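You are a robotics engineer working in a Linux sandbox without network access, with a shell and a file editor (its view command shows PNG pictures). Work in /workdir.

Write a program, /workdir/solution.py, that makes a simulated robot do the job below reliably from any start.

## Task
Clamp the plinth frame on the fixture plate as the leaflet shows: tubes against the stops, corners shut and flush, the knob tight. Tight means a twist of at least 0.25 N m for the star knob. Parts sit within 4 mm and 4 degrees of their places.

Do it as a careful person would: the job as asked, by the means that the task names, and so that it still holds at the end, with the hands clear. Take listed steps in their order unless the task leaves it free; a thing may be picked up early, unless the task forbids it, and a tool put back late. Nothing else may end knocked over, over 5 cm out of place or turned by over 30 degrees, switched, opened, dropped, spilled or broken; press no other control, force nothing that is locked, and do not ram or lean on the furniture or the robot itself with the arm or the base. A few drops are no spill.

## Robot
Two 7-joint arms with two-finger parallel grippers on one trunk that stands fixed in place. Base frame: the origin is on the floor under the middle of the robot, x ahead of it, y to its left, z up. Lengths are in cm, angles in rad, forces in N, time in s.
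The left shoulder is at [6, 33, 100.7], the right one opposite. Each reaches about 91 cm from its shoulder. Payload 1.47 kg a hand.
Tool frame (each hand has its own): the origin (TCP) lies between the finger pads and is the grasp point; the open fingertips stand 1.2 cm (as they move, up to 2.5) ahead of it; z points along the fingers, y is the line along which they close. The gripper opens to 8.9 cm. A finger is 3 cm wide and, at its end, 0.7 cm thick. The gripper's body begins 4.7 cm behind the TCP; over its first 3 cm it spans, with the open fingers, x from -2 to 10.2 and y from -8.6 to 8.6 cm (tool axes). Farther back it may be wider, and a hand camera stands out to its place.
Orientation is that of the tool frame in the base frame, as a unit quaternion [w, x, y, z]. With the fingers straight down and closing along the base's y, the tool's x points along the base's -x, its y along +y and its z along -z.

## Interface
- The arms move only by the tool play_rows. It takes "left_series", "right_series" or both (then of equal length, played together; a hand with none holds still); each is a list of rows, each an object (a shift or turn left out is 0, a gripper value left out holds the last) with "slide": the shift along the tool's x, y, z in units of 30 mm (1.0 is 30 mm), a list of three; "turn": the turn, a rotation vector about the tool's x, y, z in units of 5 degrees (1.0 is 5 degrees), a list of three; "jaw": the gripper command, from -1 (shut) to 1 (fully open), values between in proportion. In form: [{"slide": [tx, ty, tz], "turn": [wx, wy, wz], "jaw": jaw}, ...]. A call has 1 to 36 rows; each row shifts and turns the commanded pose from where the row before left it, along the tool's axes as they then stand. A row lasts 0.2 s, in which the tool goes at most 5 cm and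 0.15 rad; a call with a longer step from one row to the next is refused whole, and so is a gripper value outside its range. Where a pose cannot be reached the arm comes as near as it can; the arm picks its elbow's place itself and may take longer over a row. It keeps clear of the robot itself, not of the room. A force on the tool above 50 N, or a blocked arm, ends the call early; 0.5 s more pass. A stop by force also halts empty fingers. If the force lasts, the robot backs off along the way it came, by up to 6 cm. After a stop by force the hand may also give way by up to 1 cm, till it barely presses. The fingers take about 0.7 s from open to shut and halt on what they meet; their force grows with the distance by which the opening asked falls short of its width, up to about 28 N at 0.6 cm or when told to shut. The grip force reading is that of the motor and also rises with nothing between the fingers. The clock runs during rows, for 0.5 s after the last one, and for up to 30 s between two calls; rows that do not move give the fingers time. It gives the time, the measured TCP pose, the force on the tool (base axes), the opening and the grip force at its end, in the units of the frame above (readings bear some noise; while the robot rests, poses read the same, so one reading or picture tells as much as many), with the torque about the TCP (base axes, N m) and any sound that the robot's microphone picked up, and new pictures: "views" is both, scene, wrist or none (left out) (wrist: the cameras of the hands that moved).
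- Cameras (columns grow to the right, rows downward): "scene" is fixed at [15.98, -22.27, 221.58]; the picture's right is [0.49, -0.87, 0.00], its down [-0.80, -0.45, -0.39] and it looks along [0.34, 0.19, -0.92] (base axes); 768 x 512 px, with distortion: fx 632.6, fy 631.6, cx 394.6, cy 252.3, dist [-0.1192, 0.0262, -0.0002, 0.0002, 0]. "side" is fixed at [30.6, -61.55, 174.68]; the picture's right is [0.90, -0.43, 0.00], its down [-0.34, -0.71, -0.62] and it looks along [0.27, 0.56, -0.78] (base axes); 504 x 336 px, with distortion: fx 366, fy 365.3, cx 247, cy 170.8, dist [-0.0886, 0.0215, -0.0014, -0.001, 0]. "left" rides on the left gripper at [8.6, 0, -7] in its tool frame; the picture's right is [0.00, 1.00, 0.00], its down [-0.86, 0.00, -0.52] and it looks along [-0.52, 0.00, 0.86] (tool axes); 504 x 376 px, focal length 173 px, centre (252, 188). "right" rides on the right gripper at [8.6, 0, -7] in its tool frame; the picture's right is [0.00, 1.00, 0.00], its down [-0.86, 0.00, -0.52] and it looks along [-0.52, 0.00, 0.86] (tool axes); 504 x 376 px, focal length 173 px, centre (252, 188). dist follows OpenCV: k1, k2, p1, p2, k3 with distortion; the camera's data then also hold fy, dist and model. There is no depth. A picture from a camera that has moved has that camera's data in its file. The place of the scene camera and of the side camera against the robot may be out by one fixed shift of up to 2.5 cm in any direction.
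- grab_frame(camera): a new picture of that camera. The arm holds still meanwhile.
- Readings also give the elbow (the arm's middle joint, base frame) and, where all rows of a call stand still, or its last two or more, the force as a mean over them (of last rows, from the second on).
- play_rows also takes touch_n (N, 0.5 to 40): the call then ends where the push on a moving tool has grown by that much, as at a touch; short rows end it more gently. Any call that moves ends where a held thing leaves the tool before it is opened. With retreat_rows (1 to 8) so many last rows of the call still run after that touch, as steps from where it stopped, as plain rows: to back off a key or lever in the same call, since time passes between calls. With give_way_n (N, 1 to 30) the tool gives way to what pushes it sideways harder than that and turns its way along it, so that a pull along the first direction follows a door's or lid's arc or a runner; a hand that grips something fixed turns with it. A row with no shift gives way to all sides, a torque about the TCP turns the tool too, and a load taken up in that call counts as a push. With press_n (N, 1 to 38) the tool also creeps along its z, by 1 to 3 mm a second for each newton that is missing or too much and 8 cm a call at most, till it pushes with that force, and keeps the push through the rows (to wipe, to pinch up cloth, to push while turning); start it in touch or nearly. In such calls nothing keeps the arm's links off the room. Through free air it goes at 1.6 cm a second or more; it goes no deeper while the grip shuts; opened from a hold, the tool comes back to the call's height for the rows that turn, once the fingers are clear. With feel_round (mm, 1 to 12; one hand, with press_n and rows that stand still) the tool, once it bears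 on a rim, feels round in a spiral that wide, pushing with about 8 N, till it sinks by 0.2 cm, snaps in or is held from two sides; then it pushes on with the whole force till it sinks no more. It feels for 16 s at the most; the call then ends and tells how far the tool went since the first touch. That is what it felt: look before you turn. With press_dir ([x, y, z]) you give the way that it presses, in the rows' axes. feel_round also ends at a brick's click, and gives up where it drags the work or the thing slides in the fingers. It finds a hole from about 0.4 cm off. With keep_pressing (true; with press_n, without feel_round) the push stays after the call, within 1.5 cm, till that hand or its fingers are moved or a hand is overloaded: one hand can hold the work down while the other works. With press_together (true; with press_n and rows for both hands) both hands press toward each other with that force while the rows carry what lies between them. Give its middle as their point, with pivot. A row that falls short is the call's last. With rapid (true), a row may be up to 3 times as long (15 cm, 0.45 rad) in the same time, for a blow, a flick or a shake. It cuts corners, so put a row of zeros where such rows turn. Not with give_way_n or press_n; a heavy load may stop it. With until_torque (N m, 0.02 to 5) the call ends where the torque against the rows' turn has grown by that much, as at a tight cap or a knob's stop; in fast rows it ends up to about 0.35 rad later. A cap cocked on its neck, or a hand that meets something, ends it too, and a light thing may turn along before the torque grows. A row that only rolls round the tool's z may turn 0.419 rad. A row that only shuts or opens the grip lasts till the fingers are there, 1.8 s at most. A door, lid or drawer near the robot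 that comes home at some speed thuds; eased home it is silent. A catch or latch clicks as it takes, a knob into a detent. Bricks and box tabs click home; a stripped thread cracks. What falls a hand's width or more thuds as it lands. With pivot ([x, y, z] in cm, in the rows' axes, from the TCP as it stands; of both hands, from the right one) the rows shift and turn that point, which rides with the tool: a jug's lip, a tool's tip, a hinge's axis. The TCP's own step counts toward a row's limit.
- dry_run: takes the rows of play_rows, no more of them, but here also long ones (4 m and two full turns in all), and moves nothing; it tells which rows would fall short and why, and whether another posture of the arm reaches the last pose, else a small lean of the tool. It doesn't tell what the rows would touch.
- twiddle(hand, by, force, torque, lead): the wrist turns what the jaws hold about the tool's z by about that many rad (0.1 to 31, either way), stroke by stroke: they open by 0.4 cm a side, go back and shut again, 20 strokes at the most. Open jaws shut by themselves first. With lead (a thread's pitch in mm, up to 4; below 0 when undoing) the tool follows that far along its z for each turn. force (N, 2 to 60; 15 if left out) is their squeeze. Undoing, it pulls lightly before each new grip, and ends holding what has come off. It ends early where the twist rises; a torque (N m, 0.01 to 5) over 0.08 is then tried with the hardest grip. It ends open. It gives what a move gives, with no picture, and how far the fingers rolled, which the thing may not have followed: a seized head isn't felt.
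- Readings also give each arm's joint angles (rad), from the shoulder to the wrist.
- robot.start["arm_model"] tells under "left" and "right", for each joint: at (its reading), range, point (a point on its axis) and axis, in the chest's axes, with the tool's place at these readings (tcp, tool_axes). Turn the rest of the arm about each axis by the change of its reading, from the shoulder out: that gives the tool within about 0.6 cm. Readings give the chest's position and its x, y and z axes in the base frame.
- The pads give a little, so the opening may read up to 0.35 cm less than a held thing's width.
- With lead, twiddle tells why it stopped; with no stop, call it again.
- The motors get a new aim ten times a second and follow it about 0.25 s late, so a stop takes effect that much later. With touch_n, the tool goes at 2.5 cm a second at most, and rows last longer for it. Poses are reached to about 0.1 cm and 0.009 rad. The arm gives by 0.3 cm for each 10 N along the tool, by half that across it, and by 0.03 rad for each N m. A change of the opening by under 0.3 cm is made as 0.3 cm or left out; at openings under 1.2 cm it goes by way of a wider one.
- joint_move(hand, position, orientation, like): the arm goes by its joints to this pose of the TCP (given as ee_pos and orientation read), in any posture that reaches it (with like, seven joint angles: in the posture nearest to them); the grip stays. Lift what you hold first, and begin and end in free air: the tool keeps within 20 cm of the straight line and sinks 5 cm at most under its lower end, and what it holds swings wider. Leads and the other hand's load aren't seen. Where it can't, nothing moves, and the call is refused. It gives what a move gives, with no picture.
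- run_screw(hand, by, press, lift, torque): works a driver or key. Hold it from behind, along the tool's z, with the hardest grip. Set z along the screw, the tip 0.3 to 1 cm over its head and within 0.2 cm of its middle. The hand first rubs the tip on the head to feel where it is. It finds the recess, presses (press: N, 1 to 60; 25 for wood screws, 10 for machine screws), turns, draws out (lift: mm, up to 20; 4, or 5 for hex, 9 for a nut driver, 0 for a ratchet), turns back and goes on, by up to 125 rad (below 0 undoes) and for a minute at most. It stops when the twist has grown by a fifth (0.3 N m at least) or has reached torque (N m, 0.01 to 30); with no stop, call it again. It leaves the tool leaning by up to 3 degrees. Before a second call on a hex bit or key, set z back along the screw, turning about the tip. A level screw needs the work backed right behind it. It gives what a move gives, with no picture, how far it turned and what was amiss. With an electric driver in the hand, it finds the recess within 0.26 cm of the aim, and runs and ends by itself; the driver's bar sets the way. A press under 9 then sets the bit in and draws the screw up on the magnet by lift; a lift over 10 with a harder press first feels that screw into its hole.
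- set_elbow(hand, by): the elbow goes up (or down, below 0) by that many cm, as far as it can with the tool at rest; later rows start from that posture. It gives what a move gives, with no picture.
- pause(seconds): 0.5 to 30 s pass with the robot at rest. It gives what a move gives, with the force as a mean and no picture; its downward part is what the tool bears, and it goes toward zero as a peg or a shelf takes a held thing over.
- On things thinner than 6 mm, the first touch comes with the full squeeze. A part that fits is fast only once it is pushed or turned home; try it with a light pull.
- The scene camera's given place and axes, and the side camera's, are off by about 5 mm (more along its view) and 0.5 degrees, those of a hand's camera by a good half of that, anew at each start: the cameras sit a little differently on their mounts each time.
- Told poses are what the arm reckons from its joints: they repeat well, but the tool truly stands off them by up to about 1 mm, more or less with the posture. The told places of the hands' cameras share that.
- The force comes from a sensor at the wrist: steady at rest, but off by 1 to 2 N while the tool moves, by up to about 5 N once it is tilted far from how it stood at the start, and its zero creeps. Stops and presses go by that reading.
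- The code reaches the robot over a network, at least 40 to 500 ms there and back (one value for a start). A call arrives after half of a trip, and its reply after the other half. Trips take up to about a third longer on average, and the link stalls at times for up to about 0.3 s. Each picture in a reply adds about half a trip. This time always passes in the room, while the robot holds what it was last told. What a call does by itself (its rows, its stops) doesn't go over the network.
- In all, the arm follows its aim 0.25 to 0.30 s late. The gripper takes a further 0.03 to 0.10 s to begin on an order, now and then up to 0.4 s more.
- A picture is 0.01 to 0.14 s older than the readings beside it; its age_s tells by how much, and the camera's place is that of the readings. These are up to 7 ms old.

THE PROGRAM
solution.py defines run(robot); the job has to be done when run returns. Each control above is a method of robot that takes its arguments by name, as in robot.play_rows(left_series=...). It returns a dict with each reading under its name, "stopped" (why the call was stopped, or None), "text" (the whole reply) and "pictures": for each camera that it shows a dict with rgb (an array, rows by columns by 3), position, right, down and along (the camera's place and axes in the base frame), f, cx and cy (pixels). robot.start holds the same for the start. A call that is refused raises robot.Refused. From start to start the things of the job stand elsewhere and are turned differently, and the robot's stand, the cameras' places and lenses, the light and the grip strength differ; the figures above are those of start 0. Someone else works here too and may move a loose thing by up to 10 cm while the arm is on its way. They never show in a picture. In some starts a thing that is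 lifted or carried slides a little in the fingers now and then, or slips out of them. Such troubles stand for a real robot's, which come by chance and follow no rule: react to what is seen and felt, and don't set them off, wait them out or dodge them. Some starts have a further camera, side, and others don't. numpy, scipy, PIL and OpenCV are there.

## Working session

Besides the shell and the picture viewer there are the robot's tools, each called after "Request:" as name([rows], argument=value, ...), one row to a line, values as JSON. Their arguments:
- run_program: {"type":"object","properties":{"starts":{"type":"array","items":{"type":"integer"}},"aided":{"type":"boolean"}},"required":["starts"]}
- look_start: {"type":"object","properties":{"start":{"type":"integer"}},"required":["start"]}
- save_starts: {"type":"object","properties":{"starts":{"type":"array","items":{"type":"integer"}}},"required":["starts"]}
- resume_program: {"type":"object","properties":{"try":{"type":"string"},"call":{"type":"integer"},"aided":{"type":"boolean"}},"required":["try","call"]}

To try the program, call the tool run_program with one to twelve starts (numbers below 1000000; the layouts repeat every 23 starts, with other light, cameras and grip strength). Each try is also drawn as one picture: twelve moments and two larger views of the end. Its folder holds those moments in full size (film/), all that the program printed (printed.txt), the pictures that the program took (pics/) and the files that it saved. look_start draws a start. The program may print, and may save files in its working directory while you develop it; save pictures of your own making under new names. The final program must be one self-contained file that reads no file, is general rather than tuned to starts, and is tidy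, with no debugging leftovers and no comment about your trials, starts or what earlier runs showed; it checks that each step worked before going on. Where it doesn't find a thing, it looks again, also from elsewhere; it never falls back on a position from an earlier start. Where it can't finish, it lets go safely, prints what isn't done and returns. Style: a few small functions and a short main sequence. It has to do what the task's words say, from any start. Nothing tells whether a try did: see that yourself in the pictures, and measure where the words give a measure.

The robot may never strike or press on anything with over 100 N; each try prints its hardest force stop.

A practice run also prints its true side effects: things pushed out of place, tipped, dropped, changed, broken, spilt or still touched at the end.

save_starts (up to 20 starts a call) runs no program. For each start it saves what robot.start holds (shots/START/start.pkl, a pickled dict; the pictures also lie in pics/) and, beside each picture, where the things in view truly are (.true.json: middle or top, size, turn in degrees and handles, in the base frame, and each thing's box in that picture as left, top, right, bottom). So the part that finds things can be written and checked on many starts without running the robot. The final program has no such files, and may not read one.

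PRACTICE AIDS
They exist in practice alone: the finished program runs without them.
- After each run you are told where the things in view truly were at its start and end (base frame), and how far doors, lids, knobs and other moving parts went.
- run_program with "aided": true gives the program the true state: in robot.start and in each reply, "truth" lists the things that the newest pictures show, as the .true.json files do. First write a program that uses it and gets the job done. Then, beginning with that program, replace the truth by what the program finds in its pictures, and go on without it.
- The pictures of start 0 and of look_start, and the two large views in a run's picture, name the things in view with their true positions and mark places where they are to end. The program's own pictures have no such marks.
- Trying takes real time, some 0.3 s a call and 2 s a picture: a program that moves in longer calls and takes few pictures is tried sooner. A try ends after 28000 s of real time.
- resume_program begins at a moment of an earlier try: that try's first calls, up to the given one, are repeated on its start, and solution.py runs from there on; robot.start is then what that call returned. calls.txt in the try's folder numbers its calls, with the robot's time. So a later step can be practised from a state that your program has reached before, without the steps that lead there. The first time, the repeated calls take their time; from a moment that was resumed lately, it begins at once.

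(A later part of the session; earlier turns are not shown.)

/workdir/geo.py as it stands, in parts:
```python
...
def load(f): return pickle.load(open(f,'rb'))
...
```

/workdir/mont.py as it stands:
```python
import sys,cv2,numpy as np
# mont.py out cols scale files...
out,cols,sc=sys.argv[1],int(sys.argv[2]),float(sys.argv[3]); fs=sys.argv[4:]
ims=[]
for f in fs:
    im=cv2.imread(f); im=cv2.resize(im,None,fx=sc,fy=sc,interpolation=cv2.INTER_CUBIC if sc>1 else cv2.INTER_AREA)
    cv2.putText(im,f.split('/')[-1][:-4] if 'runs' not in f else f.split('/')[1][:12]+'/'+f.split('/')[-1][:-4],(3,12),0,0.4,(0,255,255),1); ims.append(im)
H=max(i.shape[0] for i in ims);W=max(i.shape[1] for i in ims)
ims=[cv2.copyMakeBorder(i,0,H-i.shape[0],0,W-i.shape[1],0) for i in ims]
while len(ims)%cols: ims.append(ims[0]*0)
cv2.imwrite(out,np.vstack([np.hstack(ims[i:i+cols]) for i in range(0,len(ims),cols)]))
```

```bash
cd /workdir && cut -c1-260 runs/009_start3/printed.txt | grep -v "^{'name'"
```

```text
[61.44  5.96 78.05] 0.16769471870556404 [-0.01  0.34 -0.07  0.   -0.   -0.  ] 0.013945897660413209
[61.48  5.97 77.93] -0.19077172385253935 [ 0.24  0.13 -0.26 -0.   -0.   -0.  ] 0.012690883477072428
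locating stop [69.2, -20.7, 76.9] -90.0
locating stop [73.0, -12.6, 76.5] 92.0
locating stop [69.2, -26.3, 76.9] -90.0
locating stop [80.2, -21.8, 76.5] -83.0
long tube [49.8, 26.1, 75.0] -176.0
short tube [54.7, 40.5, 75.0] -58.0
short tube [78.4, 39.5, 75.0] 175.0
long tube [66.4, 31.2, 75.0] 0.0
clamp bar [48.8, -19.6, 74.6] -163.0
star knob [56.9, -19.2, 75.3] -127.0
push cap [55.5, 47.5, 74.8] -90.0
ball handle [61.5, 47.0, 76.5] -90.0
square stop rack [72.0, -23.5, 75.2] -90.0
angle stop [68.5, 46.0, 76.5] -90.0
bending lever [60.7, 53.5, 76.2] 0.0
short stop rack [71.0, 46.0, 75.0] -90.0
tall stop [73.5, 46.0, 77.3] -90.0
leaflet [87.4, 6.0, 87.3] -90.0
[61.3] down: right pos [ 69.1  -20.76  79.4 ] ang [-0.34 -0.11 -0.  ] F [-0.1  0.1  0. ] M [-0.01, -0.02, 0.0] w 4.49 gf 0.0 stop=None
[62.4] shut: right pos [ 69.1  -20.77  79.39] ang [-0.34 -0.11 -0.  ] F [-0.6 -0.1  0.1] M [-0.02, -0.04, 0.0] w 2.5 gf 28.0 stop=None
[63.6] lift: right pos [ 69.12 -20.73  83.36] ang [-0.34 -0.11 -0.  ] F [-0.3  0.1 -2.3] M [-0.02, -0.04, 0.0] w 2.5 gf 27.9 stop=None
[68.0] above: right pos [69.03 -1.59 83.65] ang [-30.02   0.22   0.06] F [ 0.1  0.9 -0.9] M [-0.11, 0.0, 0.01] w 2.5 gf 27.9 stop=None
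   truth locating stop [69.0, -1.7, 81.0] -120.0 0
[68.95 -1.56 78.53]
[70.4] in: right pos [68.93 -1.51 82.82] ang [-29.91   0.03  -0.11] F [-1.  1. -2.] M [0.06, 0.0, 0.0] w 2.5 gf 27.8 stop=stopped in row 7 (right hand): the force on the tool changed by as much as was asked; the commanded pose now lies on the row's line, as fa
   TEXT ["right joints allow a turn about the tool's z of: [2.269, -4.189]", "stopped in row 7 (right hand): the force on the tool changed by as much as was asked; the commanded pose now lies on the row's line, as far along as the tool got"]
[68.95 -1.56 81.03]
[77.2] feel: right pos [68.82 -1.54 80.97] ang [-30.39   1.35   0.72] F [ 0.2  1.2 -0.3] M [0.01, -0.01, 0.01] w 2.5 gf 27.7 stop=stopped in row 3 (right hand): it sank and bears again, or is held from two sides; the commanded pose is now the measured one
   TEXT ["right joints allow a turn about the tool's z of: [2.269, -4.363]", 'the right tool went since the first touch: [-0.1, -0.01, -0.02]', 'stopped in row 3 (right hand): it sank and bears again, or is held from two sides; the commanded pose is now the me
   truth locating stop [69.0, -1.5, 78.5] -120.0 0
[87.9] down: right pos [ 69.27 -26.26  79.34] ang [0.34 0.11 0.11] F [-0.1  0.   0. ] M [-0.02, -0.01, 0.01] w 4.52 gf 0.0 stop=None
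[89.2] shut: right pos [ 69.26 -26.27  79.33] ang [0.34 0.11 0.11] F [-0.3 -0.4 -0.1] M [-0.01, -0.02, 0.0] w 2.5 gf 27.6 stop=None
[90.8] lift: right pos [ 69.3  -26.28  83.38] ang [0.34 0.11 0.11] F [-0.5 -0.3 -2. ] M [0.06, -0.08, -0.01] w 2.5 gf 27.5 stop=None
[94.5] above: right pos [64.06 -6.5  83.53] ang [-29.55  -0.     0.  ] F [-0.4  0.  -2. ] M [0.0, -0.06, -0.01] w 2.5 gf 28.2 stop=None
   truth locating stop [64.0, -6.4, 81.1] -120.0 0
[64.08 -6.54 78.53]
[98.4] in: right pos [64.08 -6.56 80.94] ang [-30.02  -0.     0.  ] F [-1.3 -0.6  1.4] M [-0.03, -0.03, 0.02] w 2.5 gf 27.6 stop=None
   TEXT ["right joints allow a turn about the tool's z of: [2.443, -4.363]"]
[64.08 -6.54 81.03]
   truth locating stop [64.0, -6.5, 78.5] -120.0 0
[108.8] down: right pos [ 72.49 -12.59  78.95] ang [-0.06 25.18  0.25] F [ 1.3 -1.   0.3] M [0.14, 0.21, 0.13] w 4.52 gf 0.1 stop=None
[110.1] shut: right pos [ 72.46 -12.61  78.92] ang [-0.05 25.07  0.25] F [ 1.4 -1.   0.4] M [0.14, 0.21, 0.13] w 2.5 gf 27.9 stop=None
[111.4] lift: right pos [ 72.44 -12.56  82.87] ang [-0.05 25.07  0.25] F [ 1.3 -0.6 -1.4] M [0.08, 0.2, 0.09] w 2.5 gf 27.9 stop=None
[116.0] above: right pos [63.57 18.44 83.62] ang [30.22 25.44 -0.17] F [ 0.7 -0.2 -0.8] M [-0.01, 0.14, 0.06] w 2.5 gf 27.9 stop=None
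   truth locating stop [63.9, 18.7, 81.2] 122.0 1
[64.02 18.71 78.53]
[118.4] in: right pos [63.6  18.5  82.88] ang [30.34 25.43 -0.2 ] F [ 0.8 -0.5  0.9] M [0.0, 0.15, 0.07] w 2.5 gf 27.6 stop=stopped in row 8 (right hand): the force on the tool changed by as much as was asked; the commanded pose now lies on the row's line, as 
   TEXT ["right joints allow a turn about the tool's z of: [3.142, -3.665]", "stopped in row 8 (right hand): the force on the tool changed by as much as was asked; the commanded pose now lies on the row's line, as far along as the tool got"]
[63.54 18.44 80.91]
[124.0] feel: right pos [63.55 18.21 80.83] ang [30.2  25.98  0.05] F [0.5 0.3 2.6] M [-0.07, 0.15, 0.04] w 2.5 gf 28.2 stop=stopped in row 3 (right hand): it sank and bears again, or is held from two sides; the commanded pose is now the measured one
   TEXT ["right joints allow a turn about the tool's z of: [3.142, -3.84]", 'the right tool went since the first touch: [0.06, -0.29, -2.06]', 'stopped in row 3 (right hand): it sank and bears again, or is held from two sides; the commanded pose is now the mea
   truth locating stop [64.0, 18.5, 78.5] 124.0 0
[135.1] down: right pos [ 79.6  -21.79  78.82] ang [-0.13 30.02  0.03] F [ 2.  -1.2  0.3] M [0.16, 0.3, 0.15] w 4.52 gf 0.0 stop=None
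[136.2] shut: right pos [ 79.56 -21.81  78.74] ang [-0.13 30.02  0.03] F [ 1.9 -0.9  0.4] M [0.09, 0.26, 0.12] w 2.5 gf 27.9 stop=None
[137.5] lift: right pos [ 79.54 -21.78  82.74] ang [-0.13 29.91  0.03] F [ 1.8 -0.7 -1.3] M [0.1, 0.26, 0.12] w 2.5 gf 28.1 stop=None
[142.4] above: right pos [68.53 13.17 83.58] ang [30.17 30.24 -0.11] F [ 1.2  0.3 -0.4] M [-0.07, 0.24, 0.07] w 2.5 gf 27.8 stop=None
   truth locating stop [69.0, 13.5, 81.3] -53.0 0
[69.   13.44 78.53]
[144.7] in: right pos [68.49 13.17 82.62] ang [30.05 30.24 -0.07] F [ 1.   0.1 -0.7] M [-0.04, 0.2, 0.06] w 2.5 gf 27.6 stop=stopped in row 7 (right hand): the force on the tool changed by as much as was asked; the commanded pose now lies on the row's line, as
   TEXT ["right joints allow a turn about the tool's z of: [3.316, -3.665]", "stopped in row 7 (right hand): the force on the tool changed by as much as was asked; the commanded pose now lies on the row's line, as far along as the tool got"]
[68.44 13.12 80.85]
[152.1] feel: right pos [68.37 13.1  80.82] ang [29.71 32.26 -0.15] F [1.3 0.2 0.8] M [0.04, 0.19, 0.09] w 2.5 gf 27.3 stop=stopped in row 3 (right hand): it sank and bears again, or is held from two sides; the commanded pose is now the measured one
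   TEXT ["right joints allow a turn about the tool's z of: [3.316, -3.84]", 'the right tool went since the first touch: [-0.13, -0.04, 0.0]', 'stopped in row 3 (right hand): it sank and bears again, or is held from two sides; the commanded pose is now the meas
   truth locating stop [69.0, 13.5, 78.5] -53.0 0
[165.8] down: left pos [51.03 26.15 76.82] ang [ 3.55 -0.01 -0.23] F [ 0.1 -0.4  0.4] M [0.06, -0.01, 0.01] w 4.02 gf 0.1 stop=None
[166.9] shut: left pos [51.01 26.15 76.81] ang [ 3.55 -0.01 -0.23] F [-0.2 -0.1  0.3] M [0.03, -0.08, 0.0] w 1.99 gf 28.4 stop=None
[168.2] lift: left pos [50.9  26.16 80.81] ang [ 3.55 -0.   -0.11] F [ 0.  -0.3 -1.9] M [0.04, -0.03, -0.02] w 1.99 gf 27.8 stop=None
[174.6] above: left pos [66.32  4.61 81.99] ang [-90.08   0.4    0.08] F [ 0.1 -0.3 -1.7] M [0.03, 0.0, -0.01] w 1.99 gf 27.4 stop=None
[178.6] set: left pos [66.33  4.62 80.8 ] ang [-90.     0.08   0.08] F [ 0.  -0.6  0.4] M [0.07, 0.0, -0.02] w 1.99 gf 27.7 stop=stopped in row 14 (left hand): the force on the tool changed by as much as was asked; the commanded pose now lies on the row's line
[66.39  4.78 80.85]
[182.8] push: left pos [66.79  4.59 80.9 ] ang [-90.     0.08   0.08] F [-0.9 -0.6 -1.7] M [0.08, 0.0, 0.06] w 1.99 gf 28.0 stop=stopped in row 12 (left hand): the force on the tool changed by as much as was asked; the commanded pose now lies on the row's line
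[66.69  4.78 80.85]
[184.9] set: left pos [66.76  4.59 80.79] ang [-90.     0.08  -0.08] F [ 0.  -0.3 -2. ] M [0.02, 0.01, 0.0] w 1.99 gf 28.0 stop=stopped in row 6 (left hand): the force on the tool changed by as much as was asked; the commanded pose now lies on the row's line, 
   truth long tube [66.8, 5.8, 79.0] 90.0 0
[202.3] down: left pos [54.05 41.62 76.82] ang [-57.9    0.15   0.21] F [-0.2 -0.2  0.5] M [0.03, -0.02, 0.0] w 3.98 gf 0.1 stop=None
[203.3] shut: left pos [54.04 41.64 76.83] ang [-57.9    0.15   0.21] F [-0.2 -0.8  0.6] M [0.11, 0.02, 0.0] w 1.99 gf 27.7 stop=None
[204.6] lift: left pos [54.01 41.62 80.84] ang [-57.9    0.15   0.21] F [ 0.3 -0.3 -0.6] M [0.06, 0.04, -0.02] w 1.99 gf 27.7 stop=None
[209.0] above: left pos [59.98 15.96 81.86] ang [ 0.23  0.11 -0.23] F [-0.3 -0.1 -0.2] M [0.04, -0.04, 0.0] w 1.99 gf 28.0 stop=None
[212.9] set: left pos [60.   15.95 80.83] ang [ 0.23  0.11 -0.11] F [-0.1 -0.4  0.4] M [0.07, -0.04, -0.01] w 1.99 gf 27.7 stop=stopped in row 14 (left hand): the force on the tool changed by as much as was asked; the commanded pose now lies on the row's line,
[59.91 15.91 80.85]
[217.4] push: left pos [59.95 16.29 80.94] ang [ 0.11  0.11 -0.11] F [ 0.1 -1.8 -0.2] M [0.04, 0.02, -0.06] w 1.99 gf 28.2 stop=stopped in row 13 (left hand): the force on the tool changed by as much as was asked; the commanded pose now lies on the row's line,
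[60.21 16.21 80.85]
[220.1] push: left pos [60.27 16.28 80.92] ang [ 0.11  0.11 -0.11] F [-0.4 -1.6 -0.2] M [0.02, -0.02, -0.06] w 1.99 gf 27.8 stop=stopped in row 10 (left hand): the force on the tool changed by as much as was asked; the commanded pose now lies on the row's line
[60.21 16.21 80.85]
[222.1] set: left pos [60.28 16.29 80.82] ang [ 0.11  0.11 -0.11] F [-0.7 -1.1  0.4] M [0.05, -0.06, -0.04] w 1.99 gf 27.3 stop=stopped in row 6 (left hand): the force on the tool changed by as much as was asked; the commanded pose now lies on the row's line, 
   truth short tube [61.6, 16.3, 79.0] 0.0 0
[235.5] down: left pos [76.46 39.67 76.92] ang [-4.85 15.08 -0.05] F [ 0.  -0.3  0.4] M [0.06, -0.01, 0.01] w 4.02 gf 0.1 stop=None
[236.8] shut: left pos [76.46 39.67 76.92] ang [-4.85 15.08 -0.05] F [-0.6 -0.3  0.8] M [0.05, 0.02, 0.02] w 1.99 gf 27.2 stop=None
[238.1] lift: left pos [76.49 39.7  80.99] ang [-4.85 15.08 -0.05] F [-0.2 -0.3 -0.4] M [0.08, -0.03, 0.01] w 1.99 gf 27.7 stop=None
[243.5] above: left pos [59.6  -4.19 82.43] ang [ 0.25 15.51 -0.15] F [ 0. -1.  4.] M [0.1, -0.24, 0.0] w 1.99 gf 27.8 stop=None
[247.3] set: left pos [59.52 -4.05 81.37] ang [ 0.25 15.17 -0.15] F [ 0.  -0.6  1.1] M [0.03, -0.01, 0.03] w 1.99 gf 28.0 stop=stopped in row 15 (left hand): the force on the tool changed by as much as was asked; the commanded pose now lies on the row's line, 
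[59.43 -3.99 81.08]
[251.3] push: left pos [59.5  -4.41 81.62] ang [ 0.44 14.93  0.17] F [0.3 2.5 0.2] M [0.11, -0.03, 0.14] w 1.99 gf 28.1 stop=None
[59.73 -4.29 81.08]
[254.6] push: left pos [59.92 -4.45 81.56] ang [ 0.64 14.82  0.38] F [-0.4  2.3  0.2] M [0.09, -0.06, 0.12] w 1.99 gf 27.8 stop=stopped in row 13 (left hand): the force on the tool changed by as much as was asked; the commanded pose now lies on the row's line,
[59.73 -4.29 81.08]
[255.9] set: left pos [59.91 -4.47 81.54] ang [ 0.86 14.82  0.47] F [-0.4  2.2  0.3] M [0.15, -0.03, 0.12] w 1.99 gf 27.9 stop=stopped in row 3 (left hand): the force on the tool changed by as much as was asked; the commanded pose now lies on the row's line, a
   truth short tube [61.8, -4.4, 80.0] -177.0 14
[268.3] down: left pos [67.54 31.16 76.8 ] ang [-0.23 -0.11 -0.  ] F [-0.1 -0.4  0.5] M [0.05, -0.03, -0.01] w 4.02 gf 0.0 stop=None
[269.6] shut: left pos [67.54 31.18 76.81] ang [ 0.34 -0.11  0.  ] F [-0.2 -0.3  0.3] M [0.08, -0.21, 0.02] w 1.99 gf 27.4 stop=None
[270.9] lift: left pos [67.53 31.14 80.74] ang [ 0.34 -0.11  0.  ] F [ 0.   0.  -1.7] M [0.0, -0.04, -0.01] w 1.99 gf 27.8 stop=None
[276.2] above: left pos [56.18  4.72 82.02] ang [-89.68   0.4   -0.08] F [-0.4 -0.8 -1.5] M [0.08, -0.07, 0.0] w 1.99 gf 28.0 stop=None
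[280.2] set: left pos [56.15  4.72 80.82] ang [-89.59   0.08  -0.24] F [ 0.1 -0.3 -0.8] M [0.12, -0.01, 0.01] w 1.99 gf 27.6 stop=stopped in row 14 (left hand): the force on the tool changed by as much as was asked; the commanded pose now lies on the row's lin
[56.09  4.75 80.85]
[284.7] push: left pos [56.62  4.71 80.97] ang [-89.11   0.24  -0.41] F [-1.8 -0.3 -1.1] M [0.06, 0.02, 0.2] w 1.99 gf 28.5 stop=stopped in row 13 (left hand): the force on the tool changed by as much as was asked; the commanded pose now lies on the row's line
[56.39  4.75 80.85]
[286.9] set: left pos [56.58  4.73 80.81] ang [-89.35   0.08  -0.24] F [ 0.   0.  -1.6] M [-0.02, -0.01, -0.01] w 1.99 gf 28.2 stop=stopped in row 6 (left hand): the force on the tool changed by as much as was asked; the commanded pose now lies on the row's li
   truth long tube [56.6, 5.9, 79.0] -89.0 0
[305.5] down: right pos [ 48.81 -19.2   76.98] ang [-72.94   9.94   0.07] F [-0.1 -0.4 -0.2] M [0.04, -0.03, 0.03] w 4.52 gf 0.3 stop=None
[306.8] shut: right pos [ 48.79 -19.2   77.  ] ang [-72.95  10.03   0.14] F [-0.7 -0.6  0.9] M [0.11, -0.02, 0.02] w 2.5 gf 27.9 stop=None
[308.1] lift: right pos [ 48.78 -19.19  81.03] ang [-72.95   9.87   0.16] F [-0.1 -0.6 -3.2] M [0.07, -0.02, 0.02] w 2.5 gf 28.3 stop=None
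   truth clamp bar [61.6, 6.0, 83.4] -90.0 0
[317.7] in: right pos [61.15  5.99 82.99] ang [-0.37  9.98  0.26] F [ 0.1  0.  -2.2] M [0.01, 0.02, 0.03] w 2.5 gf 27.6 stop=stopped in row 17 (right hand): the force on the tool changed by as much as was asked; the commanded pose now lies on the row's line, a
   TEXT ["right joints allow a turn about the tool's z of: [2.793, -4.189]", "stopped in row 17 (right hand): the force on the tool changed by as much as was asked; the commanded pose now lies on the row's line, as far along as the tool got"]
[61.07  5.97 82.84]
   truth clamp bar [61.6, 6.0, 80.6] -90.0 0
[328.2] down: right pos [ 56.93 -19.25  77.44] ang [-6.77  0.37 -0.44] F [-0.9  0.1  0.1] M [-0.02, -0.15, 0.01] w 5.97 gf 0.1 stop=None
[329.9] shut: right pos [ 56.95 -19.23  77.43] ang [-6.77  0.37 -0.44] F [-0.8  0.1  0.4] M [-0.02, -0.14, 0.01] w 3.71 gf 27.5 stop=None
[331.2] lift: right pos [ 56.9  -19.19  81.44] ang [-6.77  0.37 -0.44] F [-0.9  0.1 -0.4] M [-0.03, -0.13, 0.01] w 3.71 gf 28.0 stop=None
[335.3] above: right pos [61.44  5.99 86.23] ang [ 0.34  0.23 -0.34] F [-0.5 -0.1 -0.5] M [0.0, -0.08, 0.02] w 3.71 gf 28.5 stop=None
   truth star knob [61.4, 6.0, 84.2] -120.0 0
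[337.9] in: right pos [61.53  5.99 85.53] ang [ 0.23  0.34 -0.34] F [1.  0.8 0.1] M [-0.01, -0.13, 0.0] w 3.71 gf 27.4 stop=stopped in row 9 (right hand): the force on the tool changed by as much as was asked; the commanded pose now lies on the row's line, as 
   TEXT ["right joints allow a turn about the tool's z of: [2.443, -4.014]", "stopped in row 9 (right hand): the force on the tool changed by as much as was asked; the commanded pose now lies on the row's line, as far along as the tool got"]
[61.48  5.97 85.53]
   truth star knob [61.5, 6.0, 83.4] -120.0 0
[401.5] twiddle: right pos [61.47  6.04 85.19] ang [39.99  0.22 -1.42] F [-0.6  0.2  0.1] M [-0.04, -0.11, 0.0] w 5.54 gf 0.0 stop=None
   TEXT ['fingers rolled: 14.992', 'strokes: 7']
   truth star knob [61.5, 6.0, 83.1] 100.0 0
[457.2] twiddle: right pos [61.51  6.06 84.82] ang [-99.98   0.39   1.17] F [-0.7  0.5  0. ] M [-0.08, -0.13, 0.02] w 5.54 gf 0.0 stop=None
   TEXT ['fingers rolled: 14.992', 'strokes: 6']
   truth star knob [61.5, 6.0, 82.7] -40.0 0
[504.6] twiddle: right pos [61.5   6.02 84.6 ] ang [45.43  0.02 -1.13] F [-0.8  0.7  0.2] M [-0.12, -0.13, 0.01] w 5.54 gf 0.1 stop=the twist at the wrist rose to the torque asked for
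   TEXT ['fingers rolled: 7.697', 'strokes: 5', 'stopped: the twist at the wrist rose to the torque asked for']
   truth star knob [61.5, 6.0, 82.5] -137.0 0
[517.0] twiddle: right pos [61.55  6.03 84.57] ang [40.96  0.09 -0.4 ] F [-1.   0.3  0.2] M [-0.07, -0.16, 0.0] w 5.62 gf 0.0 stop=the twist at the wrist rose to the torque asked for
   TEXT ['fingers rolled: 0.017', 'strokes: 2', 'stopped: the twist at the wrist rose to the torque asked for']
   truth star knob [61.5, 6.0, 82.5] -139.0 0
```

```bash
cd /workdir && ls runs/009_start3/*.png | xargs -n1 basename | tr '\n' ' '; python3 mont.py v/m.png 4 0.95 runs/009_start3/*short[01]_{hover,held,above,top}.png runs/009_start3/*long0_{hover,held,above,top}.png; python3 -c "
import pickle,glob
for f in sorted(glob.glob('runs/009_start3/*short1*.pkl')):
    d=pickle.load(open(f,'rb')); print(f,d[2][:3,3],[t for t in d[1] if t['name']=='short tube'])"
```

```text
01_stop0_hover.png 02_stop0_held.png 03_stop0_above.png 04_stop0_left.png 05_stop1_hover.png 06_stop1_held.png 07_stop1_above.png 08_stop1_left.png 09_stop2_hover.png 10_stop2_held.png 11_stop2_above.png 12_stop2_left.png 13_stop3_hover.png 14_stop3_held.png 15_stop3_above.png 16_stop3_left.png 17_long0_hover.png 18_long0_held.png 19_long0_above.png 20_long0_left.png 21_long0_top.png 22_short0_hover.png 23_short0_held.png 24_short0_above.png 25_short0_left.png 26_short0_top.png 27_short1_hover.png 28_short1_held.png 29_short1_above.png 30_short1_left.png 31_short1_top.png 32_long1_hover.png 33_long1_held.png 34_long1_above.png 35_long1_left.png 36_long1_top.png 37_bar_hover.png 38_bar_held.png 39_bar_above.png 40_bar_left.png 41_knob_hover.png 42_knob_held.png 43_knob_above.png 44_knob_on.png 45_knob_tw.png 46_knob_tw.png 47_knob_tw.png 48_knob_tw.png 49_knob_left.png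 50_end.png film.png runs/009_start3/27_short1_hover.pkl [75.47 39.87 80.97] [{'name': 'short tube', 'centre': [61.6, 16.3, 79.0], 'size': [8.3, 2.0, 2.0], 'yaw': 0.0, 'tilt': 0, 'foot_top_z': [78.0, 80.0]}, {'name': 'short tube', 'centre': [78.4, 39.5, 75.0], 'size': [8.3, 2.0, 2.0], 'yaw': 175.0, 'tilt': 0, 'foot_top_z': [74.0, 76.0]}]
runs/009_start3/28_short1_held.pkl [76.49 39.7  80.99] [{'name': 'short tube', 'centre': [61.6, 16.3, 79.0], 'size': [8.3, 2.0, 2.0], 'yaw': 0.0, 'tilt': 0, 'foot_top_z': [78.0, 80.0]}, {'name': 'short tube', 'centre': [78.5, 39.5, 79.1], 'size': [8.3, 2.0, 2.0], 'yaw': 175.0, 'tilt': 0, 'foot_top_z': [78.1, 80.1]}]
runs/009_start3/29_short1_above.pkl [59.6  -4.19 82.43] [{'name': 'short tube', 'centre': [61.6, 16.3, 79.0], 'size': [8.3, 2.0, 2.0], 'yaw': 0.0, 'tilt': 0, 'foot_top_z': [78.0, 80.0]}, {'name': 'short tube', 'centre': [61.6, -4.2, 80.6], 'size': [8.3, 2.0, 2.0], 'yaw': -180.0, 'tilt': 5, 'foot_top_z': [79.3, 82.0]}]
runs/009_start3/30_short1_left.pkl [58.61 -4.62 86.41] [{'name': 'short tube', 'centre': [61.5, 16.3, 79.0], 'size': [8.3, 2.0, 2.0], 'yaw': 0.0, 'tilt': 0, 'foot_top_z': [78.0, 80.0]}, {'name': 'short tube', 'centre': [61.8, -4.4, 80.0], 'size': [8.3, 2.0, 2.0], 'yaw': -177.0, 'tilt': 14, 'foot_top_z': [78.0, 82.0]}]
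runs/009_start3/31_short1_top.pkl [54.83  5.93 87.6 ] [{'name': 'short tube', 'centre': [61.5, 16.3, 79.0], 'size': [8.3, 2.0, 2.0], 'yaw': 0.0, 'tilt': 0, 'foot_top_z': [78.0, 80.0]}, {'name': 'short tube', 'centre': [61.8, -4.4, 80.0], 'size': [8.3, 2.0, 2.0], 'yaw': -177.0, 'tilt': 14, 'foot_top_z': [78.0, 82.0]}]
```

View /workdir/v/m.png

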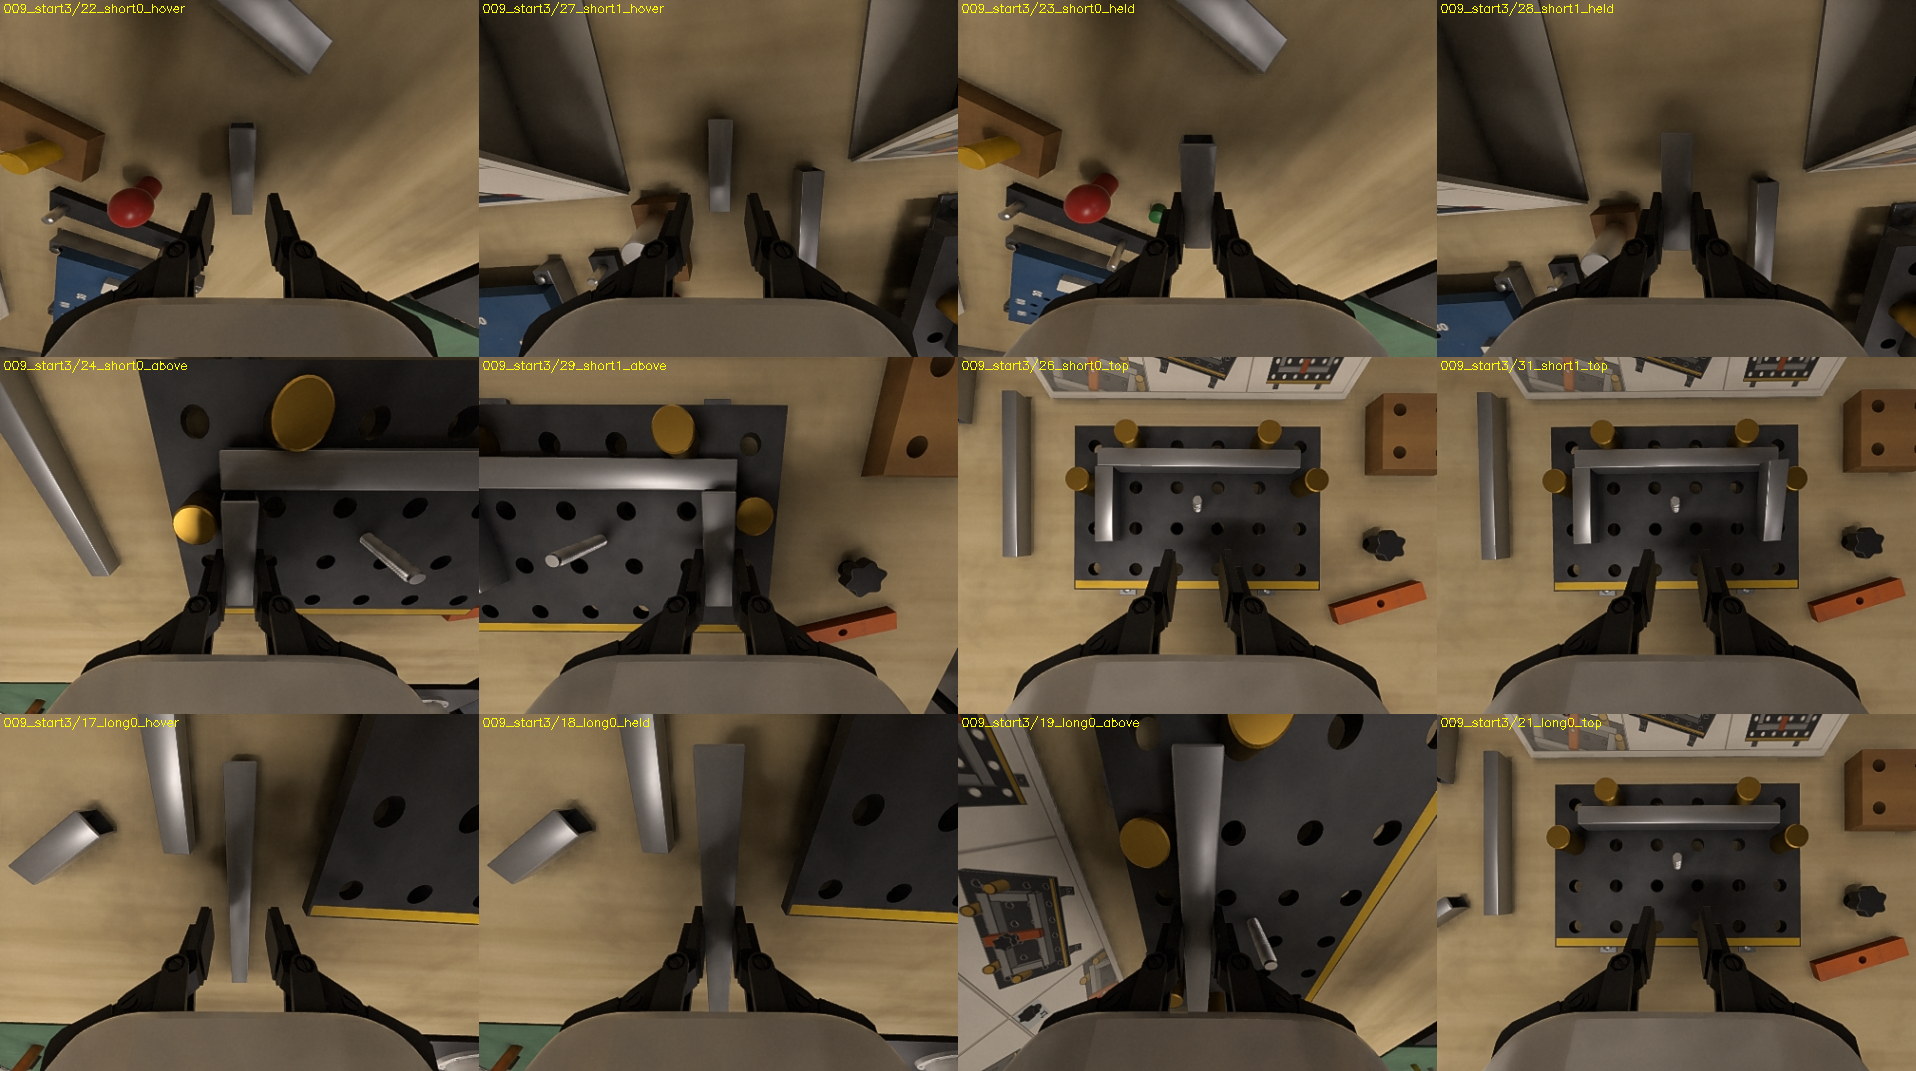

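```bash
cd /workdir && python3 mont.py v/m.png 4 0.95 runs/009_start3/0[1-4]*.png runs/009_start3/1[3-6]*.png runs/009_start3/3[7-9]*.png runs/009_start3/4[0-4]*.png
```

```text
(no output)
```

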